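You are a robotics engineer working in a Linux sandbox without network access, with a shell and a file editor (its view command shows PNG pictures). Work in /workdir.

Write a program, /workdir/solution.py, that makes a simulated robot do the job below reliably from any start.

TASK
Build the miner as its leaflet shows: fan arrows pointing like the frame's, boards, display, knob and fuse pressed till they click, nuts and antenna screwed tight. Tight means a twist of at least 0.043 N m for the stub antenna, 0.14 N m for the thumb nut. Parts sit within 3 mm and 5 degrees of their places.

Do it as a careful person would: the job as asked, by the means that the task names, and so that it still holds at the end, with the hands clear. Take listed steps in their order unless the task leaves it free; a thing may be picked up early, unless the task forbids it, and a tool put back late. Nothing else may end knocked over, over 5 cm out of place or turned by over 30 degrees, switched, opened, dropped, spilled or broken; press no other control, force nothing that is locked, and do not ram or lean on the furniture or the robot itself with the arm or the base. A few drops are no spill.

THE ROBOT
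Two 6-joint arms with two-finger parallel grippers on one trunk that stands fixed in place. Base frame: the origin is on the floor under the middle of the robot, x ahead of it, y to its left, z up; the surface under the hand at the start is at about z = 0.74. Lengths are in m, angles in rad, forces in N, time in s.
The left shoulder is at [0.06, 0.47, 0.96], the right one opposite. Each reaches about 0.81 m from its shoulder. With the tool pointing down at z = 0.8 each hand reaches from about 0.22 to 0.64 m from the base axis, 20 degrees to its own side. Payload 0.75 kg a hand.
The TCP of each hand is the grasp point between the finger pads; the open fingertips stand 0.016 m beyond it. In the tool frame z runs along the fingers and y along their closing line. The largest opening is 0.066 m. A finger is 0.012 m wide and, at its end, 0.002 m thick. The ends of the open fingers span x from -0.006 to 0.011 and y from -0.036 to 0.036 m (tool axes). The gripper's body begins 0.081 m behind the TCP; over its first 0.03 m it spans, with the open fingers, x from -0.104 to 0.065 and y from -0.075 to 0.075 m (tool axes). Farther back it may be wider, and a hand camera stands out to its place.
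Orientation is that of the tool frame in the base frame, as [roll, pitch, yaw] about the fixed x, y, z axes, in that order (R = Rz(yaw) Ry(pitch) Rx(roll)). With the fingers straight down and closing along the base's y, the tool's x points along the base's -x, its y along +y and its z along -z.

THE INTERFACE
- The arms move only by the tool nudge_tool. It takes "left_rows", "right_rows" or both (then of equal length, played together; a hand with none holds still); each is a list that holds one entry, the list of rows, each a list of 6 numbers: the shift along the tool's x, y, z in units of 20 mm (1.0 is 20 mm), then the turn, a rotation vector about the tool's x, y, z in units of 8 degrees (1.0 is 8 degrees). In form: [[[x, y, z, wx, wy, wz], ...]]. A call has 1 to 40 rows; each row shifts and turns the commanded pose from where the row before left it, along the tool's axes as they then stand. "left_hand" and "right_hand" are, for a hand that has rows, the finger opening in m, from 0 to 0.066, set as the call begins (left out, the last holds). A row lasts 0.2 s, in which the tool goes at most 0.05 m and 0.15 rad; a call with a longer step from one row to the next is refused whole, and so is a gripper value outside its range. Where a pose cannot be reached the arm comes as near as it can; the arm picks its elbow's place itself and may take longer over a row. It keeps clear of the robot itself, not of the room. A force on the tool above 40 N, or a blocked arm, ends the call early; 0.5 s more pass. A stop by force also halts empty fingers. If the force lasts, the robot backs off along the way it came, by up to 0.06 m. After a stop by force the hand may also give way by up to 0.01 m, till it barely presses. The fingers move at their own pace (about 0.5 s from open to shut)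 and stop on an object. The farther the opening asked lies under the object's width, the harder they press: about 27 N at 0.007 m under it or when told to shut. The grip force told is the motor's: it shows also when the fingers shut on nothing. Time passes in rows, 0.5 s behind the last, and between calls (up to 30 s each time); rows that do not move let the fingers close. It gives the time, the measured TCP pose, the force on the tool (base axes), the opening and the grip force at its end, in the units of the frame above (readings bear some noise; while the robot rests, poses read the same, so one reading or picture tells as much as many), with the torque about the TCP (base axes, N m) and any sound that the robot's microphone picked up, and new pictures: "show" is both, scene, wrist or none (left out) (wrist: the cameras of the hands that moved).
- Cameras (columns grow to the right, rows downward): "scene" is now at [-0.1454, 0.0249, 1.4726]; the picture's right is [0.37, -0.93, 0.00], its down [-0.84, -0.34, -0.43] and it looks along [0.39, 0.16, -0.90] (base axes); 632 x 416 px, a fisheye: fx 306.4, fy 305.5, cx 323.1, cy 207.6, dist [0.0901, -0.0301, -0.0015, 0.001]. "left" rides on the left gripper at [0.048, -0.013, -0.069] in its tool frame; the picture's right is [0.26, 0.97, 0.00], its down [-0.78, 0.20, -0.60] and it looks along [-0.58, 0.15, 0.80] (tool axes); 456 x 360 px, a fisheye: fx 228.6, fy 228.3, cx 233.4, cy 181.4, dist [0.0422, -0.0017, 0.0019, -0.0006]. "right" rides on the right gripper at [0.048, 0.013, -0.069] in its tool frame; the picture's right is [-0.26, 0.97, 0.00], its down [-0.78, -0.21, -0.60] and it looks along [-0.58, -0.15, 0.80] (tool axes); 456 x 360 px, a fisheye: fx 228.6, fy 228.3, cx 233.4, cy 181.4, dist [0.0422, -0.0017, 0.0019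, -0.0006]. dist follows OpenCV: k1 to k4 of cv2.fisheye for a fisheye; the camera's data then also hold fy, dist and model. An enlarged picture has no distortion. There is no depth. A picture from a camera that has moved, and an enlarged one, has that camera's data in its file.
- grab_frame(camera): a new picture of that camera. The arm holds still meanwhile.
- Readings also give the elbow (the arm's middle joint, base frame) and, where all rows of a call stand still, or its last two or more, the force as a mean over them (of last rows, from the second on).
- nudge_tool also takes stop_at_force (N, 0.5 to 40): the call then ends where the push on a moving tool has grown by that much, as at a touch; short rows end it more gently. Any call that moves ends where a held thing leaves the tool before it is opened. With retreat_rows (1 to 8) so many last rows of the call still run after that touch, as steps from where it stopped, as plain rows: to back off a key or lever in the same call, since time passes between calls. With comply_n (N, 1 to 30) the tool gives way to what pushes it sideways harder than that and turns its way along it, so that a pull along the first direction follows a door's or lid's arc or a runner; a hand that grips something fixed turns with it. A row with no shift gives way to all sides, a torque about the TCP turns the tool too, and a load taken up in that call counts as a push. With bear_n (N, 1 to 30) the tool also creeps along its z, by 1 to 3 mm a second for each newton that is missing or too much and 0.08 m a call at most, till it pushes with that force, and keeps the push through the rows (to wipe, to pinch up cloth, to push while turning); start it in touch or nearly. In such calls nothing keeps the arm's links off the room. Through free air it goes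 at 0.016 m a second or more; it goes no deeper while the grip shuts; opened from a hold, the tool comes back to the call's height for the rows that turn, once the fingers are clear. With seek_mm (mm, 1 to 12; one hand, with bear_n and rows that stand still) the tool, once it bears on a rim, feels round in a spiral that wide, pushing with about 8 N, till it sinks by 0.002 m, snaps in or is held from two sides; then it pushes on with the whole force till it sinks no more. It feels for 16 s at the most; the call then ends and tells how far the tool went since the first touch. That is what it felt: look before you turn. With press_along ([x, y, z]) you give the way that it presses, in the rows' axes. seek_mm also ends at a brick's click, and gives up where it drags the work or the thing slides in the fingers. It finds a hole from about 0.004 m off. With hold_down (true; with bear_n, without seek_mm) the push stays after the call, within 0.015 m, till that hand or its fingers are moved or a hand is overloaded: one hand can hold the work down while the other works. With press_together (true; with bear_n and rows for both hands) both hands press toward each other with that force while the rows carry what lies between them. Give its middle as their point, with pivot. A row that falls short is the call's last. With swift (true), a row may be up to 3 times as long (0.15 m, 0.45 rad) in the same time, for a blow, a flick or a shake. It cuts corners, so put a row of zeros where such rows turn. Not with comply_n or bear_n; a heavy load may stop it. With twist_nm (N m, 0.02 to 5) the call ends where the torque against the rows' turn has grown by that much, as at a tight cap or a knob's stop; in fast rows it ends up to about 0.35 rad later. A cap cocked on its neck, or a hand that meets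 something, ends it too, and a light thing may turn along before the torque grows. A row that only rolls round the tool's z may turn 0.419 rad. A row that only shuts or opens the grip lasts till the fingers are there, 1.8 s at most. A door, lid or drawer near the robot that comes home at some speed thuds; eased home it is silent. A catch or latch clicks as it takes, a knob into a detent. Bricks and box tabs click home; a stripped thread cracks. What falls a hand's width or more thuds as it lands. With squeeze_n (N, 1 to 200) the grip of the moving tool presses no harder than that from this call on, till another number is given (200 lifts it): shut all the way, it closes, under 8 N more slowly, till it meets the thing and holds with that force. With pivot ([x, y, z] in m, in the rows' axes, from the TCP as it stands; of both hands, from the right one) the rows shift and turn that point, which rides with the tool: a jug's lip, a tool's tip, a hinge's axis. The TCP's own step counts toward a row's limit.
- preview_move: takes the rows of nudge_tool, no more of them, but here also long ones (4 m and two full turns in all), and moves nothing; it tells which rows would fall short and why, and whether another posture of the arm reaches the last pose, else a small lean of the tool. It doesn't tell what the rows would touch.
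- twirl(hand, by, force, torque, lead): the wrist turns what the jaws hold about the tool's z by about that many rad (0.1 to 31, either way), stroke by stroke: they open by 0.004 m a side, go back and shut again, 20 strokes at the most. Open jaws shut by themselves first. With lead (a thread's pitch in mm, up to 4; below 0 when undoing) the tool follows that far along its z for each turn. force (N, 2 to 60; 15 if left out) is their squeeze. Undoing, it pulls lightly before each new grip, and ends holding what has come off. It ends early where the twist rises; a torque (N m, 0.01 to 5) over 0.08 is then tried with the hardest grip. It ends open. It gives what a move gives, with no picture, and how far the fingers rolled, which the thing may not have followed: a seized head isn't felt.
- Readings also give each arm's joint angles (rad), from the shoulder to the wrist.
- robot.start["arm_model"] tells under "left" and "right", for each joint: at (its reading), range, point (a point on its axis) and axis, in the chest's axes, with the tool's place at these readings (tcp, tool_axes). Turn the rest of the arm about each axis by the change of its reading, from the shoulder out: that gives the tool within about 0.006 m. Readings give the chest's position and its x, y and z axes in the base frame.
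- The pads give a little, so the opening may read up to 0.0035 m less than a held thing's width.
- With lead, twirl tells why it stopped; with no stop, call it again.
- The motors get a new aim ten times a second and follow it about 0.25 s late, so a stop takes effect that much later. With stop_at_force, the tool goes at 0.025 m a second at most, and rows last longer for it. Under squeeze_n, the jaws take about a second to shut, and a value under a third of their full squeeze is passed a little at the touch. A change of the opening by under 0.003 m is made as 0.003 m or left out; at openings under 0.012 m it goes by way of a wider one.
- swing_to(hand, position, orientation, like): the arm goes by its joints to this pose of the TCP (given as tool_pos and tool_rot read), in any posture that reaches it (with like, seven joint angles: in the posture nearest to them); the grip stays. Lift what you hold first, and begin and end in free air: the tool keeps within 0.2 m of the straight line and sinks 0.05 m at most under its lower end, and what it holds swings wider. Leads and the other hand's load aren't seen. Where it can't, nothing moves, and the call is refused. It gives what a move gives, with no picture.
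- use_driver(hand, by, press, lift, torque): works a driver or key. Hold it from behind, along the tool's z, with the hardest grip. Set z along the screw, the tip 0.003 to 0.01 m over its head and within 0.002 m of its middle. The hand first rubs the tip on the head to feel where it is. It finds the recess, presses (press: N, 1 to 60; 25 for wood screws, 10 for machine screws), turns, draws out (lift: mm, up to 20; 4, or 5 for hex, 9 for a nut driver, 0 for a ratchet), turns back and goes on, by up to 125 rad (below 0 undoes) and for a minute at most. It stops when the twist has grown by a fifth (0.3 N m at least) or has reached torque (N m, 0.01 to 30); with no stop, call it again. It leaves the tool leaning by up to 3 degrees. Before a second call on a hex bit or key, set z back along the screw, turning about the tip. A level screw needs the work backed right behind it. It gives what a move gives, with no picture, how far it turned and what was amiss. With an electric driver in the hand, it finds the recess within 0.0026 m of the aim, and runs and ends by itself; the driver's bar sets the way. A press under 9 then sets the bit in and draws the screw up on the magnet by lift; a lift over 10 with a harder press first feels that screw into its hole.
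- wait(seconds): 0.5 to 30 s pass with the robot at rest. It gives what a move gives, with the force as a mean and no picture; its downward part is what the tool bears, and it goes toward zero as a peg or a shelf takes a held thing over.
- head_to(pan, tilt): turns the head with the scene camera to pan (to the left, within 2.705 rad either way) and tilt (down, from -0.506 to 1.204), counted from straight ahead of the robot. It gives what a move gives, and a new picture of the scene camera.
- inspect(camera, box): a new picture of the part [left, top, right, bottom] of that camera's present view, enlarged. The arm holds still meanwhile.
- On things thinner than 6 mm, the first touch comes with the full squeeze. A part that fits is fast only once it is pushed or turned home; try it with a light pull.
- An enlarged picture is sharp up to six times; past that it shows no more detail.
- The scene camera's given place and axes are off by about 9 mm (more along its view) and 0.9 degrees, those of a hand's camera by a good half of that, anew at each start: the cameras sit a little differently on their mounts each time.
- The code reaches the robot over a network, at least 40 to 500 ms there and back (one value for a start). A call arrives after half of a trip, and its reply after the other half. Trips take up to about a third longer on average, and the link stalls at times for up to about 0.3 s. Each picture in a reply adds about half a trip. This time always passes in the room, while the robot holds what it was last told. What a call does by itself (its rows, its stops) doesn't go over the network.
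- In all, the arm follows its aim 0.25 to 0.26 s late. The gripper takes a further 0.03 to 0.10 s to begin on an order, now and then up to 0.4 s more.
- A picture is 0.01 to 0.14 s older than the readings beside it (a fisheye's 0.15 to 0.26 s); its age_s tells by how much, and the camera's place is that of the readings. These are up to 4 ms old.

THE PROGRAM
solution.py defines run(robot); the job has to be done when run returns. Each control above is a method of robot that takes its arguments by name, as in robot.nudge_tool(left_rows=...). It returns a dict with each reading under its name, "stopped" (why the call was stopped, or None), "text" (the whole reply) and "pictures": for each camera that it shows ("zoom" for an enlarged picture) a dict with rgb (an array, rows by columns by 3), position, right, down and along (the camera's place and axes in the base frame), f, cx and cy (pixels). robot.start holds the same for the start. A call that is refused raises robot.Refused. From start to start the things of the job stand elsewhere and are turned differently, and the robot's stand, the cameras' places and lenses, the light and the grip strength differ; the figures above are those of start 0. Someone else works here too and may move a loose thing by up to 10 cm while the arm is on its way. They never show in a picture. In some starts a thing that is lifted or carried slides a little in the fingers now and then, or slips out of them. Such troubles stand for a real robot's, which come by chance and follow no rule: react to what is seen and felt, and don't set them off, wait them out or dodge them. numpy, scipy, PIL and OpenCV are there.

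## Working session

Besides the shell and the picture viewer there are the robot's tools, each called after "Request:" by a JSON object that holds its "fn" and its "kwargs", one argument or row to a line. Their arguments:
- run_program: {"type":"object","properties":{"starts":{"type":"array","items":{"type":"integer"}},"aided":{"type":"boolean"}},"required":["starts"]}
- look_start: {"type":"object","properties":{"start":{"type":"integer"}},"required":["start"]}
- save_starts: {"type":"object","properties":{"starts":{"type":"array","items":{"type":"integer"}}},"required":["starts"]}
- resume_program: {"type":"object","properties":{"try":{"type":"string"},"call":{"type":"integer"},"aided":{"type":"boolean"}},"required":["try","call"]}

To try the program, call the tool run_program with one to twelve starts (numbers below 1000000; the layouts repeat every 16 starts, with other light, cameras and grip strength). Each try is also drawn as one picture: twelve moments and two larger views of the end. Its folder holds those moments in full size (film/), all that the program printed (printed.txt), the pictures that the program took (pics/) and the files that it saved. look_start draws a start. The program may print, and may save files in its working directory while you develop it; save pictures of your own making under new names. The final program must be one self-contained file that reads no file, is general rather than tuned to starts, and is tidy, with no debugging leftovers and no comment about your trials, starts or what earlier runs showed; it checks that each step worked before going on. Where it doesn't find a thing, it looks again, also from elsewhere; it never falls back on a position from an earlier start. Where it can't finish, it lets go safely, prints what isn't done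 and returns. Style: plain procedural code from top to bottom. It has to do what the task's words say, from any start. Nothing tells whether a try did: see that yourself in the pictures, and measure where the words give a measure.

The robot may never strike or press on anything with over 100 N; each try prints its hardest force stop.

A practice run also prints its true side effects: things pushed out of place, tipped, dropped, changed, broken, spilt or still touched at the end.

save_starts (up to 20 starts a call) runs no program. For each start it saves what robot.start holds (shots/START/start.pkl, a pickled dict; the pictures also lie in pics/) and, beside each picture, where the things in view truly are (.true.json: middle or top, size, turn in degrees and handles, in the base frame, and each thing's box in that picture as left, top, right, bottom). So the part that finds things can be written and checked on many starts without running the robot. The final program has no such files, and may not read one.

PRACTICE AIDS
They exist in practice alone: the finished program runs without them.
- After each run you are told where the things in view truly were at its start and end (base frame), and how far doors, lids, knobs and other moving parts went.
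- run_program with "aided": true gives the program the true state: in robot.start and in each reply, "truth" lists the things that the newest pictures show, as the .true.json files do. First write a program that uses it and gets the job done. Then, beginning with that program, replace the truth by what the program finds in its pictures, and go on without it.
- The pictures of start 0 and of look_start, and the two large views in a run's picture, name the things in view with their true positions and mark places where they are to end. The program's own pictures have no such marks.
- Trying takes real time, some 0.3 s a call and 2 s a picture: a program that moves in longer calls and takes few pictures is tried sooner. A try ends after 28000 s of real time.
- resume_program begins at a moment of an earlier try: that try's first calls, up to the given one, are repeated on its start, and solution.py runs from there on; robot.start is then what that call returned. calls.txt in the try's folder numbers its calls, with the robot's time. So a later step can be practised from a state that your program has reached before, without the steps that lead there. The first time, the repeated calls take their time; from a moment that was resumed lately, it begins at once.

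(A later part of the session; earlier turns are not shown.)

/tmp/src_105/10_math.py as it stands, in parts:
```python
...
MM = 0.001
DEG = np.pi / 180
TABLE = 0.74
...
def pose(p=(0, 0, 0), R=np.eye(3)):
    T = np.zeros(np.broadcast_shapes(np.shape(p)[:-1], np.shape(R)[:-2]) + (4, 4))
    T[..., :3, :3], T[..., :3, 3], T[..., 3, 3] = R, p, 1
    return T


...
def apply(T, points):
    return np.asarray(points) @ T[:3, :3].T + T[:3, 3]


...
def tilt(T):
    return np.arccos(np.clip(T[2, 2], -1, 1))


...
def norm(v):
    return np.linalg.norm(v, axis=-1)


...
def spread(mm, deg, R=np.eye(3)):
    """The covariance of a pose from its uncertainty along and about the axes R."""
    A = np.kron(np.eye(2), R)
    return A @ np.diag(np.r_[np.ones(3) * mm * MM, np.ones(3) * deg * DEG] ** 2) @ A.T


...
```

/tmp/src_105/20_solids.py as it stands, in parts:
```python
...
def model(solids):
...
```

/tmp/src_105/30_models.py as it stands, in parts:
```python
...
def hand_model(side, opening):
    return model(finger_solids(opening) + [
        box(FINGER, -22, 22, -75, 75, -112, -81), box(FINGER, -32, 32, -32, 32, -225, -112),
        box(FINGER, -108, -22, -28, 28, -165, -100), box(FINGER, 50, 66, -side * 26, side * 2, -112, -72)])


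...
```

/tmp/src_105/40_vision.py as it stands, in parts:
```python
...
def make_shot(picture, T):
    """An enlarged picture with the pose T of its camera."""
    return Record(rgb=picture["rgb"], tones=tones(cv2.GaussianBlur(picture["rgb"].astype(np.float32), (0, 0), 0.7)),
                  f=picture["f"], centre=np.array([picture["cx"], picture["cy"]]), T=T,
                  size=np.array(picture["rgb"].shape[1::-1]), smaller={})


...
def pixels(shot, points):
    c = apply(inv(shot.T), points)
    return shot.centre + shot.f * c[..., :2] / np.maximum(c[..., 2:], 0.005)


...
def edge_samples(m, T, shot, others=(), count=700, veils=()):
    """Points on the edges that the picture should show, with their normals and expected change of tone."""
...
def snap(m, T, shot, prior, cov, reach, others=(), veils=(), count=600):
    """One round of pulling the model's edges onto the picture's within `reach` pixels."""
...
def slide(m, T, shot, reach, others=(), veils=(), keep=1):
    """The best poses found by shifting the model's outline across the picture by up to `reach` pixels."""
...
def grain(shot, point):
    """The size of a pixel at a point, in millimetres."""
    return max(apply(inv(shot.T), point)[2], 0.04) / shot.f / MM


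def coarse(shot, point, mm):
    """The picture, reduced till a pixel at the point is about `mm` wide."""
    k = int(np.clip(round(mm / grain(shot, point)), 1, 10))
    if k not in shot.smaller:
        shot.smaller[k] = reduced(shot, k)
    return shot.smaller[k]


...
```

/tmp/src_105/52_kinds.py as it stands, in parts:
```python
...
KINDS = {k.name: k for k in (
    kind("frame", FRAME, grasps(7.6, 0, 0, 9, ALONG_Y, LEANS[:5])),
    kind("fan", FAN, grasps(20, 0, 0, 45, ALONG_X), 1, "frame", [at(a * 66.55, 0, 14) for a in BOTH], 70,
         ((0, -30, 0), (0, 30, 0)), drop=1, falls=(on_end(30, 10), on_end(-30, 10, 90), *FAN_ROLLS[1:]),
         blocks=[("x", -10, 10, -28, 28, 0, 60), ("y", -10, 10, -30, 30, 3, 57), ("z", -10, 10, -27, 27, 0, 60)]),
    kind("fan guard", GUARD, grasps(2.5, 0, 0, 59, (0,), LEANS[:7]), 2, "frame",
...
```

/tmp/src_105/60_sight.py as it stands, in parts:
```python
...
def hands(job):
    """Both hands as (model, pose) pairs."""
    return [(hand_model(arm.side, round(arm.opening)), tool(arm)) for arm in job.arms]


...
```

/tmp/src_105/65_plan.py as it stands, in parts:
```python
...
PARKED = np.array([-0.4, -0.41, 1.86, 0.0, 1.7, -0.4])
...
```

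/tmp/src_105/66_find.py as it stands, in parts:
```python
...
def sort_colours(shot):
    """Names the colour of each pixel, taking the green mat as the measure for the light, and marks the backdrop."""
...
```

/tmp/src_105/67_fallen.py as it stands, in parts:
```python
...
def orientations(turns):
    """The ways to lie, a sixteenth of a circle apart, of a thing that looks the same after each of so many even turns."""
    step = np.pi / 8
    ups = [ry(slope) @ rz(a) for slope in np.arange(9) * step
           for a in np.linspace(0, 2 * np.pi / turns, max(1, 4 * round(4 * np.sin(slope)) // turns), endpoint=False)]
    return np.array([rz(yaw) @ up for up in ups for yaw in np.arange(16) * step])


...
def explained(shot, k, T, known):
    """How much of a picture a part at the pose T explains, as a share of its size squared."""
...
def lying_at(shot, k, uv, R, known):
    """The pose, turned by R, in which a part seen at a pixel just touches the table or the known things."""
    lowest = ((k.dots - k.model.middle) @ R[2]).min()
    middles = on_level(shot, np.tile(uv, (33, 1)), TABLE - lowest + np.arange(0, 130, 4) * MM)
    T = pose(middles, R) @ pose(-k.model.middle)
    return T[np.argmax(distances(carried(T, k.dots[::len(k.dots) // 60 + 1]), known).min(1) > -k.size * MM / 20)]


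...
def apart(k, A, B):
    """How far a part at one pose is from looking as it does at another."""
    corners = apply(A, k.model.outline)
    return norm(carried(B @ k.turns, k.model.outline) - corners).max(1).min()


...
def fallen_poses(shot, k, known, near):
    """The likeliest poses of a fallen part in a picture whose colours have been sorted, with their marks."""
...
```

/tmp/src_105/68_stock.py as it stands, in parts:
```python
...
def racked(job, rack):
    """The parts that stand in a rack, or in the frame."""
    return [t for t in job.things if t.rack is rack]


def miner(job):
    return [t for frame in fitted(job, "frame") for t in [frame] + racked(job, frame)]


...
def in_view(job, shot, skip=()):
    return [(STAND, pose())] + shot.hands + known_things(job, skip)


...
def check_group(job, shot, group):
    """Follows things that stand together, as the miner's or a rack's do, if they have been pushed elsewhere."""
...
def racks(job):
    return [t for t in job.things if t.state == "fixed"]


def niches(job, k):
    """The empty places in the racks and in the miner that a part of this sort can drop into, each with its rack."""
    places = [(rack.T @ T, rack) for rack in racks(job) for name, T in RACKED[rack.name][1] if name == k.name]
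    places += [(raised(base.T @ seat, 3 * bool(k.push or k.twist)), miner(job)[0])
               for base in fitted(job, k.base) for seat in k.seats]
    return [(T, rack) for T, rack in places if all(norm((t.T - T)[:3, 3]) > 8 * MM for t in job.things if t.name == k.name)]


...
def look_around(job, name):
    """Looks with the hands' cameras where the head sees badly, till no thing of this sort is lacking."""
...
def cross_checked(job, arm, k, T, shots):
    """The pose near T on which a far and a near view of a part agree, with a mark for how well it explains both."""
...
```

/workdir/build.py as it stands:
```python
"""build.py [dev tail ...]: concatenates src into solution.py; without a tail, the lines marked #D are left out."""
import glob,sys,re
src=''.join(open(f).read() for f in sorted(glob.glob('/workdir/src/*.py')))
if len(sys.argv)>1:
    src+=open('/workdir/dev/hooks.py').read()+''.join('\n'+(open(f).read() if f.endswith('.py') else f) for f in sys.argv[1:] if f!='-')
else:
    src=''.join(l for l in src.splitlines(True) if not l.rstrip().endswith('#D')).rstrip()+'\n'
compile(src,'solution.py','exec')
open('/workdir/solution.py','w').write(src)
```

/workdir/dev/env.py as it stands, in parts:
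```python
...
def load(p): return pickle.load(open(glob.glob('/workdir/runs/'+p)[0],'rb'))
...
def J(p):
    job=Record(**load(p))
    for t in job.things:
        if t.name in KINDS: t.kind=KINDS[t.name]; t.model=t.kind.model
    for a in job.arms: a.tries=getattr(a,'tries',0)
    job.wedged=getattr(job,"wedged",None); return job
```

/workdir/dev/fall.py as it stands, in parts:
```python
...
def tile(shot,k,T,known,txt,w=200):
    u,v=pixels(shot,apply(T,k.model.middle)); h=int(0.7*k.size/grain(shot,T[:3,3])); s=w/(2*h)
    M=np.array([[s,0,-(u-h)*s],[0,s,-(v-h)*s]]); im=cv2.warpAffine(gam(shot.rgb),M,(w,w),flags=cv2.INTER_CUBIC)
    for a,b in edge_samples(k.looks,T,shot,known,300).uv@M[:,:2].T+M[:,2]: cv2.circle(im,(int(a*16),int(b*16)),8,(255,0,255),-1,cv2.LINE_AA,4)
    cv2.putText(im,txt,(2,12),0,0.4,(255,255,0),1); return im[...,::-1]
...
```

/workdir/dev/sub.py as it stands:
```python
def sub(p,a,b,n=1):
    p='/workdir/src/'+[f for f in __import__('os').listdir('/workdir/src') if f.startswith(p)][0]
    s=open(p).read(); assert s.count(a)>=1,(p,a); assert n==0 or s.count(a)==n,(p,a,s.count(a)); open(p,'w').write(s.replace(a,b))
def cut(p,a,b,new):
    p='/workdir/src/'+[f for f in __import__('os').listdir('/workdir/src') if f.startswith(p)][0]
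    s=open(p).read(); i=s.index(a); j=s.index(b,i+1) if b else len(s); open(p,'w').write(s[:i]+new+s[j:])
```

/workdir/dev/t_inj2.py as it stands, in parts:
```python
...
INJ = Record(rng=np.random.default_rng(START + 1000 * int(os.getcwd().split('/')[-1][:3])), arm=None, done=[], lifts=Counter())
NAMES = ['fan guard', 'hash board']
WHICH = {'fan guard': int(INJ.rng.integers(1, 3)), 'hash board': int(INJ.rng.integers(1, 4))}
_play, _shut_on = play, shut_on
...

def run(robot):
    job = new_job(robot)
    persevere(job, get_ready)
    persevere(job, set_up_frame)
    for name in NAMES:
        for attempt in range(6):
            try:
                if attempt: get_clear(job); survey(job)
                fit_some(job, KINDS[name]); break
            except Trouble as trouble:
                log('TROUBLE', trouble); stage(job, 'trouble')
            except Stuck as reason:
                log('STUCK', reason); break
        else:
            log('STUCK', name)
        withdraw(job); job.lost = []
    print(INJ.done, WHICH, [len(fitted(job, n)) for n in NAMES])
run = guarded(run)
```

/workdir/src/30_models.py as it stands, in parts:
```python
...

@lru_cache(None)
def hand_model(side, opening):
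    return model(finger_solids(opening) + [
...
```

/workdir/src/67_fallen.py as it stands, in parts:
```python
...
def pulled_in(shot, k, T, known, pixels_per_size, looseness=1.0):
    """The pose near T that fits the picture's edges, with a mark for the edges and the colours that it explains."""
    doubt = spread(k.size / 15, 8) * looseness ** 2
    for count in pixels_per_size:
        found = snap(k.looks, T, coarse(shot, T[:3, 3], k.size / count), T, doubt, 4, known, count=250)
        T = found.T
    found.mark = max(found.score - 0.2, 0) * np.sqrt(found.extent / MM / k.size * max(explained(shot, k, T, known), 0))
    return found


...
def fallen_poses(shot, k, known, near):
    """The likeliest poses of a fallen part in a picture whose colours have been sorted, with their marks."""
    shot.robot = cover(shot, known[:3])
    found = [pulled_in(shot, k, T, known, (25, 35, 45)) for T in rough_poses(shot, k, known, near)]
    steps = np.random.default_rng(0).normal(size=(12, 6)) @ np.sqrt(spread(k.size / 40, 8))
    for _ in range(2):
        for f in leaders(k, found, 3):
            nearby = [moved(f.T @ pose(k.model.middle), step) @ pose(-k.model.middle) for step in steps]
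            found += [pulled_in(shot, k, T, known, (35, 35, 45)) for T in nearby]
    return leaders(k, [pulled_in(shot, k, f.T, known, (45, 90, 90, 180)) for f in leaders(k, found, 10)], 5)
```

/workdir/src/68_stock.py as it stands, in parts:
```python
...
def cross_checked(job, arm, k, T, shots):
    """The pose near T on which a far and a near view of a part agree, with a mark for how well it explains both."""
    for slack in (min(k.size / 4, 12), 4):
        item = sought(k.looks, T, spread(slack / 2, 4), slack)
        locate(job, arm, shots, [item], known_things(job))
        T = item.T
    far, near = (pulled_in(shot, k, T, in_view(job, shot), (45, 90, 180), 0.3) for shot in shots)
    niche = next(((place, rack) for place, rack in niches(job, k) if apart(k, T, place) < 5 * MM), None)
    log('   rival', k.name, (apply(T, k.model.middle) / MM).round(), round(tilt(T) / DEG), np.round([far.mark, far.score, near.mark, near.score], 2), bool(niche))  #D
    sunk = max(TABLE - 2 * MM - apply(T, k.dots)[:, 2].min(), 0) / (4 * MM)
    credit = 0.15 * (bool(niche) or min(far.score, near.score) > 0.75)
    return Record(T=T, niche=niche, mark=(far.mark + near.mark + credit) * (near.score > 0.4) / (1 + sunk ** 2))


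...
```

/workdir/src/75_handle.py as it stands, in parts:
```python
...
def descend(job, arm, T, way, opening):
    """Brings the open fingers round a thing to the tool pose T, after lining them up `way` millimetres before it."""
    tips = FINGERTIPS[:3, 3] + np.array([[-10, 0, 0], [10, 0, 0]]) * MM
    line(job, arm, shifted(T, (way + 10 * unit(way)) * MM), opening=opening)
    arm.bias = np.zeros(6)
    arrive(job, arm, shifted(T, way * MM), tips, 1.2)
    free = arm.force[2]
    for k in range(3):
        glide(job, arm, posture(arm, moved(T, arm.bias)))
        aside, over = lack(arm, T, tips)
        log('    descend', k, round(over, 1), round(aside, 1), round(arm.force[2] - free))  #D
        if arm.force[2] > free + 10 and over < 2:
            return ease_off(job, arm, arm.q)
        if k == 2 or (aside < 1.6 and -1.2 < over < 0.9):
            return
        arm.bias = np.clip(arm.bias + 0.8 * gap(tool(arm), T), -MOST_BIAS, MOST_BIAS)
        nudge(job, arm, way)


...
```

```bash
cd /workdir; grep -n "GUARD\|GRILLE\|PANEL" -A3 src/30_models.py | head -60; cat src/62_locate.py; cat dev/fall.py | head -60; grep -E "INJECT|rival|FOUND" runs/104_start26/log.txt | head -30 | cut -c1-150
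```

```text
69:GUARD = model([box(SILVER, -32.5, 32.5, -1.25, 1.25, 0, 69)])
70:GRILLE = model(GUARD.solids + [spot((MAT, SILVER)[n % 2], 0, 31.3, s * (1.25 + 0.02 * n), radius, "xzy")
71-                               for s in BOTH for n, radius in enumerate((27.7, 23, 20, 16.3, 13, 9.5))])
72:PANEL = model([box(GLASS, -60, 60, -1.5, 1.5, 0, 76.9, clear=True), box(TEAL, -52, 52, -1.6, 1.6, 70, 77)])
73-
74-
75-def board_model():
--
135:PANEL_RACK = rack_model(68, 58, 24, [(-42, 33.4, 1.6), (-14, 33.4, 1.6), (14, 60.9, 1.8), (42, 60.9, 1.8)])
136-BOARD_RACK = rack_model(59.4, 52, 28, [(y, 52.3, 1.2) for y in (-36, 0, 36)])
137-HOLDER = model([box(ORANGE, -30, 30, -50, 50, 0, 3)] + fuse_socket(ORANGE, 0, 30, 3, 12)
138-               + display_socket(ORANGE, ORANGE, 0, -34, 3, 11.3, ((-12, 13), (12, 13))))

# ---------------------------------------------------------------- measuring from several sides

def sought(m, T, cov, slack):
    return Record(model=m, prior=T, T=T, cov=cov, slack=slack, score=0.0)


def camera_doubt(arm, shot, point):
    """How far a camera may disagree with the arm about things near a point."""
    if shot.eye is not arm.eye:
        return spread(1.5, 0.4)
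    A = lever(point - shot.T[:3, 3])
    return A @ spread(0.3, 0.15) @ A.T


def evidence(item, shot, cov, others):
    """What one shot says about the step from an item's expected pose: (weight matrix, weighted step, the fit)."""
    found = fit(item.model, item.T, cov, shot, item.slack, others, shot.hands)
    ray = found.T[:3, 3] - shot.T[:3, 3]
    coarseness = MM / norm(item.model.high - item.model.low)
    depth = np.r_[0.2 * coarseness * ray, 0, 0, 0]
    soften = np.linalg.inv(np.eye(6) + found.info @ (spread(0.12, 0.6 * coarseness / DEG) + np.outer(depth, depth)))
    belief = np.clip((found.score - 0.2) / 0.3, 0.01, 1) ** 2 * min(found.count * coarseness / 1.5, 1)
    return belief * soften @ found.info, belief * soften @ (found.info + np.linalg.inv(cov)) @ gap(item.T, found.T), found


def locate(job, arm, shots, items, around=()):
    """Corrects the poses of the items, as this arm reckons places, by what the shots show.

    Each camera may be a little off, but by the same for all that it shows; a shot that contradicts the rest fades out."""
    n, point, terms = len(items), items[0].T[:3, 3], []
    doubts = [camera_doubt(arm, shot, point) for shot in shots]
    firm = block_diag(*[np.linalg.inv(cov) for cov in [item.cov for item in items] + doubts])
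    for k, shot in enumerate(shots):
        for j, item in enumerate(items):
            H, A = np.zeros((6, len(firm))), lever(item.T[:3, 3] - point)
            H[:, 6 * j:6 * j + 6], H[:, 6 * (n + k):6 * (n + k) + 6] = np.eye(6), A
            others = [(o.model, o.T) for o in items if o is not item] + list(around)
            cov = item.cov + A @ doubts[k] @ A.T
            info, pull, found = evidence(item, shot, cov, others)
            surprise = gap(item.prior, found.T) @ np.linalg.solve(np.eye(6) + info @ cov, info) @ gap(item.prior, found.T)
            terms.append(Record(H=H, info=info, pull=pull, step=gap(item.T, found.T), weight=1 / (1 + surprise / 6),
                                found=found, item=item))
    back = np.concatenate([gap(item.T, item.prior) for item in items] + [np.zeros(6 * len(shots))])
    for softness in (100, 30, 15, 12, 12, 12):
        x = np.linalg.solve(firm + sum(t.weight * t.H.T @ t.info @ t.H for t in terms),
                            firm @ back + sum(t.weight * t.H.T @ t.pull for t in terms))
        for t in terms:
            t.weight = 1 / (1 + (t.H @ x - t.step) @ t.info @ (t.H @ x - t.step) / softness)
    for j, item in enumerate(items):
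        item.step = x[6 * j:6 * j + 6]
        item.T = moved(item.T, item.step)
        item.score = max([t.found.score for t in terms if t.item is item and t.found.count >= 40 and t.weight > 0.3] + [0.0])
    log_locate(job, shots, items, terms, around)  #D

"""fall.py i j ...: offline search for the lost part in the saved panoramas"""
exec(open('/workdir/dev/env.py').read())
import re
cases=pickle.load(open('/tmp/cases.pkl','rb'))
def gam(im, g=0.65): return (255 * (im / 255.) ** g).astype(np.uint8)
def case(i):
    d,p,name,cp,txt=cases[i]; job=J(f'{d}/cp_{cp}.pkl')
    im=cv2.imread(f'/workdir/runs/{d}/{p}.jpg'); c=load(f'{d}/{p}.pkl')
    shot=sort_colours(make_shot(dict(rgb=im[...,::-1].copy(),f=c['f'],cx=c['cx'],cy=c['cy']),c['T']))
    for a in job.arms: a.q=PARKED.copy(); a.held=None
    shot.hands=hands(job); shot.eye=job.head; job.last_seen={}
    near=np.array([float(x) for x in re.findall(r'-?\d+\.\d*',txt.replace("('left', array([0.27, 0.55, 1.1 ]), 66.1",''))[:3]]) if 'INJECT' in txt or 'left' in txt else None
    if i==25: near=np.array([0.47,-0.09,0.79])
    for group in filter(None,[[r]+racked(job,r) for r in racks(job)]+[miner(job)]): check_group(job,shot,group)
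    return job,shot,KINDS[name],near
def tile(shot,k,T,known,txt,w=200):
    u,v=pixels(shot,apply(T,k.model.middle)); h=int(0.7*k.size/grain(shot,T[:3,3])); s=w/(2*h)
    M=np.array([[s,0,-(u-h)*s],[0,s,-(v-h)*s]]); im=cv2.warpAffine(gam(shot.rgb),M,(w,w),flags=cv2.INTER_CUBIC)
    for a,b in edge_samples(k.looks,T,shot,known,300).uv@M[:,:2].T+M[:,2]: cv2.circle(im,(int(a*16),int(b*16)),8,(255,0,255),-1,cv2.LINE_AA,4)
    cv2.putText(im,txt,(2,12),0,0.4,(255,255,0),1); return im[...,::-1]
if __name__=='__main__':
  for i in map(int,sys.argv[1:]):
    job,shot,k,near=case(i); known=in_view(job,shot); t=time.time()
    found=fallen_poses(shot,k,known,near); t=time.time()-t
    best=[]
    for f in found:
        if all(norm(apply(f.T,k.model.outline)-apply(b.T@k.turns[:,None][0,0],k.model.outline)).max()>4*MM for b in best): best.append(f)
    print(i,k.name,f'{t:.1f}s',[(round(f.mark,2),round(f.score,2),round(tilt(f.T)/DEG)) for f in best[:3]], (apply(best[0].T,k.model.middle)/MM).round() if best else None)
    ims=[tile(shot,k,f.T,known,f'{i} m{f.mark:.2f} e{f.score:.2f} t{tilt(f.T)/DEG:.0f}') for f in best[:2]]
    cv2.imwrite(f'/tmp/fall_{i:02d}.jpg',np.hstack((ims+[np.zeros((200,200,3),np.uint8)]*2)[:2]))
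[ 269] INJECT fan guard [0.438, 0.267, 0.795] from [0.44 0.27 0.75]
[ 319]    rival fan guard [449. 255. 787.] 3 [0.   0.34 0.   0.23] False
[ 319]    rival fan guard [267. 127. 783.] 6 [0.   0.29 0.   0.05] False
[ 320]    rival fan guard [274. -40. 785.] 2 [0.   0.52 0.   0.  ] False
[ 343]    rival fan guard [459. 261. 777.] 2 [0.   0.31 0.   0.31] False
[ 343]    rival fan guard [267. 127. 783.] 6 [0.   0.29 0.   0.  ] False
[ 344]    rival fan guard [274. -40. 785.] 2 [0.   0.52 0.   0.  ] False
[ 377]    rival fan guard [459. 256. 782.] 6 [0.   0.32 0.   0.42] False
[ 377]    rival fan guard [267. 127. 783.] 6 [0.   0.29 0.   0.  ] False
[ 377]    rival fan guard [274. -40. 785.] 2 [0.   0.52 0.   0.  ] False
[ 416]    rival fan guard [452. 256. 785.] 3 [0.   0.33 0.   0.19] False
[ 416]    rival fan guard [267. 127. 783.] 6 [0.   0.29 0.   0.  ] False
[ 416]    rival fan guard [274. -40. 785.] 2 [0.   0.52 0.   0.  ] False
[ 438]    rival fan guard [459. 257. 783.] 9 [0.   0.37 0.   0.66] False
[ 438]    rival fan guard [267. 127. 783.] 6 [0.   0.29 0.   0.  ] False
[ 439]    rival fan guard [274. -40. 785.] 2 [0.   0.52 0.   0.  ] False
[ 460]    rival fan guard [453. 256. 783.] 4 [0.   0.31 0.   0.15] False
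[ 460]    rival fan guard [267. 127. 783.] 6 [0.   0.29 0.   0.  ] False
[ 461]    rival fan guard [274. -40. 785.] 2 [0.   0.52 0.   0.  ] False
[ 565]    rival fan guard [443. 581. 743.] 8 [0.   0.   0.09 0.5 ] False
[ 565]    rival fan guard [455. 581. 747.] 26 [0.   0.   0.09 0.46] False
[ 565]    rival fan guard [439. 266. 785.] 5 [0.   0.17 0.   0.35] False
[ 566]    rival fan guard [270. 127. 784.] 4 [0.   0.34 0.   0.14] False
[ 566]    rival fan guard [273. -39. 788.] 5 [0.   0.53 0.   0.23] False
[ 579]    rival fan guard [483. 798. 754.] 102 [0.   0.07 0.1  0.41] False
[ 579]    rival fan guard [491. 838. 752.] 111 [0.   0.07 0.11 0.49] False
[ 580]    rival fan guard [488. 837. 755.] 120 [0.   0.12 0.11 0.49] False
[ 580]    rival fan guard [498. 800. 754.] 105 [0.   0.04 0.14 0.55] False
[ 580]    rival fan guard [507. 795. 752.] 92 [0.   0.04 0.09 0.57] False
[ 581]    rival fan guard [444. 265. 771.] 6 [0.   0.17 0.01 0.5 ] False
```

```bash
cd /workdir; ls runs/104_start22/cp_* runs/104_start26/cp_* runs/104_start22/p*.pkl runs/104_start26/p*.pkl | tr '\n' ' '; grep INJECT runs/104*/log.txt | cut -c1-120; nproc; python3 -c "
import pickle
for i,c in enumerate(pickle.load(open('/tmp/cases.pkl','rb'))): print(i,c[:4],c[4][:70])"
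```

```text
runs/104_start22/cp_0076_ready.pkl runs/104_start22/cp_0146_frame.pkl runs/104_start22/cp_0159_hover.pkl runs/104_start22/cp_0189_fanguard.pkl runs/104_start22/cp_0201_trouble.pkl runs/104_start22/cp_0263_fanguard.pkl runs/104_start22/cp_0295_trouble.pkl runs/104_start22/cp_0339_trouble.pkl runs/104_start22/cp_0383_trouble.pkl runs/104_start22/cp_0427_trouble.pkl runs/104_start22/cp_0471_trouble.pkl runs/104_start22/cp_0485_hover.pkl runs/104_start22/cp_0508_hashboard.pkl runs/104_start22/cp_0521_trouble.pkl runs/104_start22/cp_0546_hover.pkl runs/104_start22/cp_0569_hashboard.pkl runs/104_start22/p001.pkl runs/104_start22/p026.pkl runs/104_start22/p053.pkl runs/104_start22/p060.pkl runs/104_start22/p061.pkl runs/104_start22/p062.pkl runs/104_start22/p063.pkl runs/104_start22/p064.pkl runs/104_start22/p065.pkl runs/104_start22/p066.pkl runs/104_start22/p067.pkl runs/104_start22/p068.pkl runs/104_start22/p069.pkl runs/104_start22/p070.pkl runs/104_start22/p071.pkl runs/104_start22/p075.pkl runs/104_start22/p076.pkl runs/104_start22/p077.pkl runs/104_start22/p078.pkl runs/104_start22/p079.pkl runs/104_start22/p080.pkl runs/104_start22/p081.pkl runs/104_start22/p082.pkl runs/104_start22/p083.pkl runs/104_start22/p084.pkl runs/104_start22/p085.pkl runs/104_start22/p086.pkl runs/104_start22/p087.pkl runs/104_start22/p094.pkl runs/104_start22/p095.pkl runs/104_start22/p096.pkl runs/104_start22/p097.pkl runs/104_start22/p098.pkl runs/104_start22/p099.pkl runs/104_start22/p100.pkl runs/104_start22/p101.pkl runs/104_start22/p102.pkl runs/104_start22/p103.pkl runs/104_start22/p104.pkl runs/104_start22/p105.pkl runs/104_start22/p112.pkl runs/104_start22/p113.pkl runs/104_start22/p114.pkl runs/104_start22/p115.pkl runs/104_start22/p116.pkl runs/104_start22/p117.pkl runs/104_start22/p118.pkl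 runs/104_start22/p119.pkl runs/104_start22/p120.pkl runs/104_start22/p121.pkl runs/104_start22/p122.pkl runs/104_start22/p123.pkl runs/104_start22/p130.pkl runs/104_start22/p131.pkl runs/104_start22/p132.pkl runs/104_start22/p133.pkl runs/104_start22/p134.pkl runs/104_start22/p135.pkl runs/104_start22/p136.pkl runs/104_start22/p137.pkl runs/104_start22/p138.pkl runs/104_start22/p139.pkl runs/104_start22/p140.pkl runs/104_start22/p141.pkl runs/104_start22/p148.pkl runs/104_start22/p149.pkl runs/104_start22/p150.pkl runs/104_start22/p151.pkl runs/104_start22/p152.pkl runs/104_start22/p153.pkl runs/104_start22/p154.pkl runs/104_start22/p155.pkl runs/104_start22/p156.pkl runs/104_start22/p157.pkl runs/104_start22/p158.pkl runs/104_start22/p166.pkl runs/104_start26/cp_0075_ready.pkl runs/104_start26/cp_0119_frame.pkl runs/104_start26/cp_0132_trouble.pkl runs/104_start26/cp_0166_trouble.pkl runs/104_start26/cp_0179_trouble.pkl runs/104_start26/cp_0192_trouble.pkl runs/104_start26/cp_0229_trouble.pkl runs/104_start26/cp_0286_trouble.pkl runs/104_start26/cp_0300_hover.pkl runs/104_start26/cp_0323_hashboard.pkl runs/104_start26/cp_0339_hover.pkl runs/104_start26/cp_0368_hashboard.pkl runs/104_start26/cp_0385_trouble.pkl runs/104_start26/cp_0411_trouble.pkl runs/104_start26/cp_0433_trouble.pkl runs/104_start26/cp_0454_trouble.pkl runs/104_start26/cp_0477_trouble.pkl runs/104_start26/cp_0504_trouble.pkl runs/104_start26/p001.pkl runs/104_start26/p026.pkl runs/104_start26/p042.pkl runs/104_start26/p051.pkl runs/104_start26/p054.pkl runs/104_start26/p057.pkl runs/104_start26/p066.pkl runs/104_start26/p073.pkl runs/104_start26/p074.pkl runs/104_start26/p075.pkl runs/104_start26/p076.pkl runs/104_start26/p077.pkl runs/104_start26/p078.pkl runs/104_start26/p079.pkl runs/104_start26/p080.pkl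 runs/104_start26/p081.pkl runs/104_start26/p082.pkl runs/104_start26/p083.pkl runs/104_start26/p084.pkl runs/104_start26/p099.pkl runs/104_start26/p103.pkl runs/104_start26/p107.pkl runs/104_start26/p111.pkl runs/104_start26/p115.pkl runs/104_start16/log.txt:[ 381] INJECT fan guard [0.423, 0.289, 0.793] from [0.43 0.29 0.75]
runs/104_start16/log.txt:[ 693] INJECT hash board [0.221, 0.252, 0.819] from [0.22 0.25 0.75]
runs/104_start19/log.txt:[ 314] INJECT fan guard [0.454, 0.294, 0.813] from [0.46 0.3  0.75]
runs/104_start19/log.txt:[ 687] INJECT hash board [0.264, 0.242, 0.834] from [0.22 0.31 0.74]
runs/104_start22/log.txt:[ 327] INJECT fan guard [0.439, 0.363, 0.846] from [0.44 0.36 0.75]
runs/104_start22/log.txt:[1620] INJECT hash board [0.221, 0.225, 0.807] from [0.22 0.23 0.74]
runs/104_start24/log.txt:[ 281] INJECT fan guard [0.457, 0.262, 0.799] from [0.46 0.26 0.75]
runs/104_start24/log.txt:[ 680] INJECT hash board [0.331, 0.169, 0.792] from [0.33 0.17 0.74]
runs/104_start26/log.txt:[ 269] INJECT fan guard [0.438, 0.267, 0.795] from [0.44 0.27 0.75]
runs/104_start26/log.txt:[1067] INJECT hash board [0.372, 0.25, 0.807] from [0.37 0.26 0.74]
runs/104_start29/log.txt:[ 271] INJECT fan guard [0.446, 0.251, 0.798] from [0.45 0.25 0.75]
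runs/104_start29/log.txt:[ 647] INJECT hash board [0.333, 0.07, 0.831] from [0.34 0.13 0.75]
2
0 ('093_start128', 'p031', 'knob', '0098_trouble') INJECT knob [0.456, 0.106, 0.84] in frame []
1 ('093_start128', 'p067', 'hash board', '0302_trouble') INJECT hash board [0.305, 0.216, 0.825] in frame [array([174., -27.,  
2 ('093_start128', 'p189', 'deck', '1122_trouble') INJECT deck [0.417, -0.024, 0.878] in frame [array([ -79., -147.,  138
3 ('093_start128', 'p223', 'thumb nut', '1376_trouble') INJECT thumb nut [0.374, 0.003, 0.81] in frame [array([ -49., -107.,  
4 ('093_start128', 'p242', 'control board', '1524_trouble') INJECT control board [0.357, -0.136, 0.792] in frame [array([-179.,  -
5 ('093_start129', 'p042', 'fan', '0128_trouble') INJECT fan [0.275, 0.189, 0.78] in frame [array([173., 177.,  40.])]
6 ('093_start129', 'p072', 'hash board', '0329_trouble') INJECT hash board [0.319, 0.047, 0.852] in frame [array([ 52.,  98., 1
7 ('093_start130', 'p072', 'hash board', '0334_trouble') INJECT hash board [0.265, 0.149, 0.794] in frame [array([ -0., 132.,  
8 ('093_start130', 'p157', 'thumb nut', '0795_trouble') INJECT thumb nut [0.441, -0.059, 0.812] in frame [array([ 114., -115.,
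9 ('093_start130', 'p210', 'knob', '1212_trouble') INJECT knob [0.401, -0.413, 0.783] in frame [array([ -34., -443.,   43
10 ('093_start130', 'p219', 'antenna', '1269_trouble') INJECT antenna [0.36, -0.382, 0.815] in frame [array([ -61., -400.,   
11 ('093_start132', 'p029', 'thumb nut', '0090_trouble') INJECT thumb nut [0.398, 0.359, 0.804] in frame []
12 ('093_start132', 'p100', 'side panel', '0528_trouble') INJECT side panel [0.485, 0.153, 0.815] in frame [array([  95., -205.,
13 ('093_start132', 'p114', 'deck', '0576_trouble') INJECT deck [0.424, 0.029, 0.767] in frame [array([ -29., -146.,   27.
14 ('093_start132', 'p128', 'control board', '0620_trouble') INJECT control board [0.452, -0.165, 0.768] in frame [array([-222., -1
15 ('093_start132', 'p244', 'fuse', '1314_trouble') INJECT fuse [0.409, -0.358, 0.781] in frame [array([-411., -151.,   41
16 ('093_start133', 'p073', 'hash board', '0339_trouble') INJECT hash board [0.348, 0.175, 0.815] in frame [array([192., -24.,  
17 ('093_start133', 'p185', 'bus bar', '0738_trouble') INJECT bus bar [0.717, -0.352, 0.879] in frame [array([-223., -515.,  
18 ('093_start133', 'p221', 'thumb nut', '1016_trouble') INJECT thumb nut [0.609, -0.401, 0.769] in frame [array([-298., -423.,
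19 ('093_start134', 'p087', 'bus bar', '0423_trouble') INJECT bus bar [0.439, -0.132, 0.842] in frame [array([-132., -177.,  
20 ('093_start134', 'p147', 'control board', '0883_trouble') INJECT control board [0.527, -0.262, 0.82] in frame [array([-241., -28
21 ('093_start134', 'p177', 'fuse', '1114_trouble') INJECT fuse [0.46, -0.085, 0.772] in frame [array([ -67., -216.,   32.
22 ('093_start134', 'p180', 'fuse', '1137_trouble')   HAND at [('left', array([ 0.45, -0.09,  0.79]), 18.0, 'fuse', array(
23 ('094_start144', 'p131', 'thumb nut', '0771_trouble')   HAND at [('left', array([0.4 , 0.03, 0.76]), 18.5, 'thumb nut', arra
24 ('094_start149', 'p048', 'fan', '0177_trouble')   HAND at [('left', array([0.66, 0.2 , 0.83]), 18.7, 'fan', array([0.6
25 ('094_start149', 'p099', 'bus bar', '0507_trouble')   HAND at [('left', array([0.27, 0.55, 1.1 ]), 66.1, None, None), ('ri
```

```bash
cd /workdir; cat > dev/edge.py <<'E'
"""edge.py i..: offline two-view search for a lost flat part"""
exec(open('/workdir/dev/fall.py').read().split("if __name__")[0])
CASES=[('104_start22','p053','fan guard','0201_trouble','f054'),('104_start26','p042','fan guard','0132_trouble','f043')]
CASES+=eval(open('/tmp/more_cases.txt').read()) if glob.glob('/tmp/more_cases.txt') else []
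def load_case(i):
    d,p,name,cp,f=CASES[i]; job=J(f'{d}/cp_{cp}.pkl')
    im=cv2.imread(f'/workdir/runs/{d}/{p}.jpg'); c=load(f'{d}/{p}.pkl')
    shot=sort_colours(make_shot(dict(rgb=im[...,::-1].copy(),f=c['f'],cx=c['cx'],cy=c['cy']),c['T']))
    for a in job.arms: a.q=PARKED.copy(); a.held=None
    shot.hands=hands(job); shot.eye=job.head
    for group in filter(None,[[r]+racked(job,r) for r in racks(job)]+[miner(job)]): check_group(job,shot,group)
    c=load(f'{d}/{f}.pkl'); close=sort_colours(make_shot(c['picture'],c['T']))
    close.hands=[(hand_model(s,round(o)),T) for s,o,T in c['hands']]
    arm=job.arms[int(np.argmin([norm(T[:3,3]-c['T'][:3,3]) for s,o,T in c['hands']]))]; close.eye=arm.eye
    return job,arm,shot,close,KINDS[name],job.last_seen[name]
if __name__=='__main__':
  exec(open('/tmp/new.py').read())
  for i in map(int,sys.argv[1:]):
    job,arm,shot,close,k,near=load_case(i); ims=[]; rivals=[]
    for s in (shot,close):
        known=in_view(job,s); t=time.time()
        found=fallen_poses(s,k,known,near); t=time.time()-t; rivals+=[f.T for f in found if f.mark>0.08]
        print(i,k.name,f'{t:.1f}s',[(round(f.mark,2),round(f.score,2),round(f.extent/MM/k.size,1),round(explained(s,k,f.T,known),2),round(tilt(f.T)/DEG)) for f in found[:4]], (apply(found[0].T,k.model.middle)/MM).round())
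        ims+=[tile(s,k,f.T,known,f'{i} m{f.mark:.2f} e{f.score:.2f} t{tilt(f.T)/DEG:.0f}',250) for f in found[:2]]
    checked=sorted([cross_checked(job,arm,k,T,(shot,close)) for T in rivals+[T for T,_ in niches(job,k)]],key=lambda f:-f.mark)
    print('  checked',[(round(f.mark,2),bool(f.niche),round(tilt(f.T)/DEG),(apply(f.T,k.model.middle)/MM).round()) for f in checked[:4]])
    ims+=[tile(s,k,checked[0].T,in_view(job,s),f'best {checked[0].mark:.2f}',250) for s in (shot,close)]
    pickle.dump(checked[0].T,open(f'/tmp/edge_{i}.pkl','wb'))
    cv2.imwrite(f'/tmp/edge_{i:02d}.jpg',np.hstack(ims))
E
cat > /tmp/new.py <<'E'
def outline_poses(shot, k, known, near):
    place = np.array([*near[:2], TABLE + 35 * MM])
    small = coarse(shot, place, k.size / 32)
    reach = int(70 / grain(small, place))
    def matches(T, reach, keep):
        out = []
        for score, found in slide(k.looks, T, small, reach, known, keep=keep):
            out.append(Record(score=score, T=found))
        return out
    found = [m for R in orientations(len(k.turns)) for m in matches(pose(place, R) @ pose(-k.model.middle), reach, 2)]
    for m in found:
        m.score = (m.score) * min(1, edge_samples(k.looks, m.T, small, known, 20).extent / MM / k.size / 8) ** 0.3
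    found = sorted(found, key=lambda m: -m.score)[:60]
    print('   top', np.round([m.score for m in found[:5]], 2), round(found[-1].score, 2), len(orientations(len(k.turns))))
    return [lying_at(shot, k, pixels(shot, apply(m.T, k.model.middle)), m.T[:3, :3], known) for m in found]

def rough_poses(shot, k, known, near): return outline_poses(shot, k, known, near)

def pulled_in(shot, k, T, known, pixels_per_size, looseness=1.0):
    doubt = spread(k.size / 15, 8) * looseness ** 2
    for count in pixels_per_size:
        found = snap(k.looks, T, coarse(shot, T[:3, 3], k.size / count), T, doubt, 4, known, count=250)
        T = found.T
    found.mark = max(found.score - 0.2, 0) * np.sqrt(found.extent / MM / k.size * max(explained(shot, k, T, known), 0.02))
    return found
E
export OMP_NUM_THREADS=1; (python3 dev/edge.py 0 & python3 dev/edge.py 1; wait); python3 -c "
import cv2,numpy as np
cv2.imwrite('dev/m.jpg',np.vstack([cv2.imread(f'/tmp/edge_{i:02d}.jpg') for i in (0,1)]))"
```

```text
   top [0.54 0.52 0.5  0.5  0.48] 0.37 736
0 fan guard 18.9s [(np.float64(0.04), np.float64(0.37), np.float64(2.2), np.float64(-0.06), 29), (np.float64(0.02), np.float64(0.37), np.float64(1.0), np.float64(-0.05), 114), (np.float64(0.02), np.float64(0.3), np.float64(1.9), np.float64(-0.02), 137), (np.float64(0.02), np.float64(0.28), np.float64(1.8), np.float64(-0.05), 147)] [515. 405. 774.]
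   top [0.52 0.52 0.51 0.51 0.51] 0.42 736
0 fan guard 14.7s [(np.float64(0.07), np.float64(0.66), np.float64(1.1), np.float64(-0.0), 19), (np.float64(0.03), np.float64(0.37), np.float64(1.2), np.float64(-0.0), 153), (np.float64(0.02), np.float64(0.34), np.float64(1.4), np.float64(-0.01), 88), (np.float64(0.02), np.float64(0.36), np.float64(1.1), np.float64(-0.01), 142)] [485. 393. 777.]
  checked [(np.float64(0.0), True, 0, array([412., 362., 779.])), (np.float64(0.0), False, 5, array([441., 371., 777.])), (np.float64(0.0), False, 6, array([253., -81., 784.]))]
   top [0.64 0.64 0.59 0.56 0.56] 0.47 736
1 fan guard 21.1s [(np.float64(0.31), np.float64(0.77), np.float64(14.5), np.float64(-0.04), 28), (np.float64(0.26), np.float64(0.72), np.float64(12.8), np.float64(-0.04), 69), (np.float64(0.23), np.float64(0.73), np.float64(9.8), np.float64(-0.05), 118), (np.float64(0.23), np.float64(0.68), np.float64(11.6), np.float64(-0.03), 68)] [453. 264. 797.]
   top [0.53 0.52 0.51 0.51 0.51] 0.44 736
1 fan guard 15.2s [(np.float64(0.1), np.float64(0.69), np.float64(1.9), np.float64(-0.02), 88), (np.float64(0.07), np.float64(0.52), np.float64(2.7), np.float64(-0.03), 87), (np.float64(0.06), np.float64(0.54), np.float64(1.8), np.float64(-0.01), 75), (np.float64(0.06), np.float64(0.47), np.float64(2.6), np.float64(-0.03), 87)] [516. 283. 770.]
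  checked [(np.float64(0.52), False, 28, array([455., 267., 794.])), (np.float64(0.08), False, 88, array([515., 283., 769.])), (np.float64(0.0), False, 69, array([458., 268., 790.])), (np.float64(0.0), False, 117, array([458., 267., 783.]))]
```

View /workdir/dev/m.jpg

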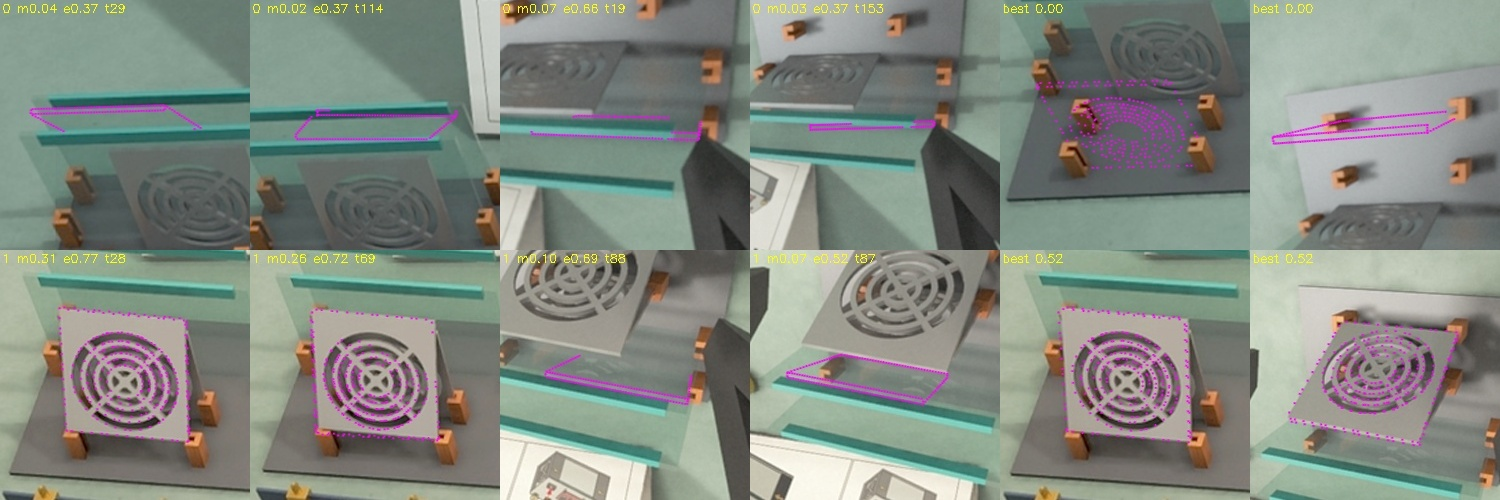

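```bash
cd /workdir; cat > /tmp/new.py <<'E'
def outline_poses(shot, k, known, near):
    place = np.array([*near[:2], TABLE + 35 * MM])
    small = coarse(shot, place, k.size / ACROSS)
    reach = int(70 / grain(small, place))
    found = []
    for T in pose(place, orientations(len(k.turns))) @ pose(-k.model.middle):
        extent = edge_samples(k.looks, T, small, (), 100).extent / MM / k.size
        found += [Record(mark=(score - 0.15) * np.sqrt(extent), T=T, score=score) for score, T in slide(k.looks, T, small, reach, keep=2)]
    found = sorted(found, key=lambda m: -m.mark)[:50]
    print('   top', [(round(m.score, 2), round(m.mark, 2)) for m in found[:5]], round(found[-1].mark, 2))
    return [lying_at(shot, k, pixels(shot, apply(m.T, k.model.middle)), m.T[:3, :3], known) for m in found]
import os
ACROSS=int(os.environ.get('AC',40))
def rough_poses(shot, k, known, near): return outline_poses(shot, k, known, near)

def pulled_in(shot, k, T, known, pixels_per_size, looseness=1.0):
    doubt = spread(k.size / 15, 8) * looseness ** 2
    for count in pixels_per_size:
        found = snap(k.looks, T, coarse(shot, T[:3, 3], k.size / count), T, doubt, 4, known, count=250)
        T = found.T
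    found.mark = max(found.score - 0.2, 0) * np.sqrt(found.extent / MM / k.size * max(explained(shot, k, T, known), 0.02))
    return found
E
export OMP_NUM_THREADS=1; (python3 dev/edge.py 0 & python3 dev/edge.py 1; wait) | sed 's/np.float64//g'; python3 -c "
import cv2,numpy as np
cv2.imwrite('dev/m.jpg',np.vstack([cv2.imread(f'/tmp/edge_{i:02d}.jpg') for i in (0,1)]))"
```

```text
   top [((0.58), (0.71)), ((0.39), (0.69)), ((0.38), (0.66)), ((0.37), (0.64)), ((0.34), (0.64))] 0.54
0 fan guard 11.7s [((0.06), (0.56), (1.4), (-0.05), 97), ((0.06), (0.56), (1.3), (-0.05), 100), ((0.04), (0.39), (2.2), (-0.02), 135), ((0.03), (0.34), (2.3), (-0.04), 87)] [534. 392. 758.]
   top [((0.59), (0.66)), ((0.56), (0.63)), ((0.56), (0.63)), ((0.57), (0.63)), ((0.56), (0.61))] 0.51
0 fan guard 13.6s [((0.04), (0.57), (0.7), (0.0), 140), ((0.03), (0.42), (1.1), (0.0), 113), ((0.02), (0.34), (1.5), (-0.01), 98), ((0.02), (0.33), (1.6), (0.01), 134)] [482. 347. 785.]
  checked [((0.0), True, 0, array([412., 362., 779.])), ((0.0), False, 5, array([441., 371., 777.])), ((0.0), False, 6, array([253., -81., 784.]))]
   top [((0.55), (1.58)), ((0.53), (1.51)), ((0.55), (1.5)), ((0.52), (1.5)), ((0.54), (1.47))] 1.11
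1 fan guard 13.2s [((0.3), (0.76), (14.4), (-0.04), 28), ((0.26), (0.71), (12.7), (-0.04), 69), ((0.24), (0.69), (12.7), (-0.06), 116), ((0.24), (0.67), (12.6), (-0.08), 108)] [454. 265. 796.]
   top [((0.37), (0.95)), ((0.34), (0.8)), ((0.35), (0.8)), ((0.34), (0.79)), ((0.34), (0.79))] 0.67
1 fan guard 15.8s [((0.09), (0.39), (11.6), (-0.08), 118), ((0.08), (0.36), (12.0), (-0.11), 111), ((0.07), (0.35), (11.0), (-0.1), 106), ((0.06), (0.33), (12.3), (-0.09), 106)] [449. 275. 800.]
  checked [((0.51), False, 28, array([455., 267., 794.])), ((0.0), False, 69, array([458., 268., 790.])), ((0.0), False, 116, array([456., 265., 788.])), ((0.0), False, 109, array([452., 267., 788.]))]
```

View /workdir/dev/m.jpg

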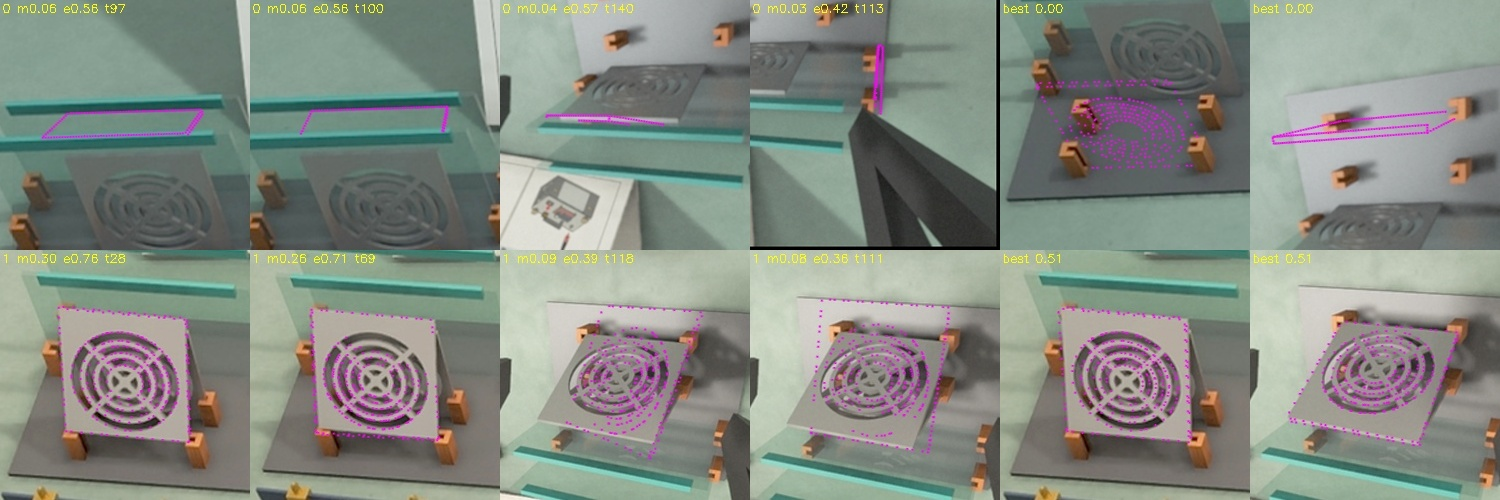

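```bash
cd /workdir; python3 - <<'E'
exec(open('dev/sub.py').read())
sub('67','''def pulled_in(shot, k, T, known, pixels_per_size, looseness=1.0):
    """The pose near T that fits the picture's edges, with a mark for the edges and the colours that it explains."""''',
'''def outline_poses(shot, k, known, near):
    """The poses about the place `near` in which a part's edges fit the picture best."""
    place, found = np.array([*near[:2], TABLE + 35 * MM]), []
    small = coarse(shot, place, k.size / 40)
    reach = min(int(70 / grain(small, place)), 40)
    for start in pose(place, orientations(len(k.turns))) @ pose(-k.model.middle):
        weight = np.sqrt(edge_samples(k.looks, start, small, count=100).extent)
        found += [((score - 0.15) * weight, T) for score, T in slide(k.looks, start, small, reach, keep=2)]
    return [lying_at(shot, k, pixels(shot, apply(T, k.model.middle)), T[:3, :3], known)
            for _, T in sorted(found, key=lambda f: -f[0])[:40]]


def pulled_in(shot, k, T, known, pixels_per_size, looseness=1.0):
    """The pose near T that fits the picture's edges, with a mark for the edges and the colours that it explains."""''')
sub('67','''    found.mark = max(found.score - 0.2, 0) * np.sqrt(found.extent / MM / k.size * max(explained(shot, k, T, known), 0))
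''','''    colours = max(explained(shot, k, T, known), 0.02 * (k.name in FAINT))
    found.mark = max(found.score - 0.2, 0) * np.sqrt(found.extent / MM / k.size * colours)
''')
sub('67','''    found = [pulled_in(shot, k, T, known, (25, 35, 45)) for T in rough_poses(shot, k, known, near)]
''','''    rough = rough_poses(shot, k, known, near) + (outline_poses(shot, k, known, near) if k.name in FAINT else [])
    found = [pulled_in(shot, k, T, known, (25, 35, 45)) for T in rough]
''')
sub('67','''@lru_cache(None)
def orientations''','''FAINT = ("fan guard",)  # Its colour hardly differs from that of its rack.


@lru_cache(None)
def orientations''')
sub('68','''    return Record(T=T, niche=niche, mark=(far.mark + near.mark + credit) * (near.score > 0.4) / (1 + sunk ** 2))''',
'''    new = all(apart(k, T, t.T) > k.size * MM / 10 for t in job.things if t.name == k.name)
    return Record(T=T, niche=niche, mark=(far.mark + near.mark + credit) * (new and near.score > 0.4) / (1 + sunk ** 2))''')
E
echo > /tmp/new.py; export OMP_NUM_THREADS=1; (python3 dev/edge.py 0 & python3 dev/edge.py 1; wait) | sed 's/np.float64//g'
python3 - <<'E'
s=open('/workdir/dev/t_inj2.py').read()
s=s.replace("NAMES = ['fan guard', 'hash board']","NAMES = ['fan guard', 'side panel']").replace("'hash board': int(INJ.rng.integers(1, 4))","'side panel': int(INJ.rng.integers(1, 3))").replace("range(6):","range(3):")
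s=s.replace("def run(robot):","def look_around(job, name, _f=look_around):\n    if not INJ.done: _f(job, name)\n\ndef run(robot):")
open('/workdir/dev/t_inj4.py','w').write(s)
E
python3 build.py dev/t_inj4.py
```

```text
0 fan guard 18.2s [((0.08), (0.58), (2.1), (-0.04), 124), ((0.06), (0.56), (1.4), (-0.05), 97), ((0.06), (0.56), (1.3), (-0.05), 100), ((0.03), (0.34), (2.3), (-0.04), 87)] [510. 371. 782.]
0 fan guard 20.3s [((0.03), (0.42), (1.1), (0.0), 113), ((0.02), (0.34), (1.5), (-0.01), 98), ((0.02), (0.31), (1.6), (-0.0), 100), ((0.02), (0.31), (1.4), (0.0), 175)] [497. 435. 778.]
  checked [((0.0), True, 0, array([412., 362., 779.])), ((0.0), False, 5, array([441., 371., 777.])), ((0.0), False, 6, array([253., -81., 784.]))]
1 fan guard 21.9s [((0.26), (0.71), (12.7), (-0.04), 69), ((0.24), (0.69), (12.7), (-0.06), 116), ((0.24), (0.75), (9.6), (-0.04), 118), ((0.24), (0.67), (12.6), (-0.08), 108)] [456. 266. 793.]
1 fan guard 24.6s [((0.11), (0.41), (13.7), (-0.08), 44), ((0.1), (0.41), (11.0), (-0.04), 120), ((0.08), (0.37), (11.3), (-0.05), 124), ((0.06), (0.33), (11.7), (-0.09), 74)] [453. 267. 796.]
  checked [((0.51), False, 29, array([454., 267., 796.])), ((0.0), False, 69, array([458., 268., 790.])), ((0.0), False, 116, array([456., 265., 788.])), ((0.0), False, 118, array([466., 270., 773.]))]
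```

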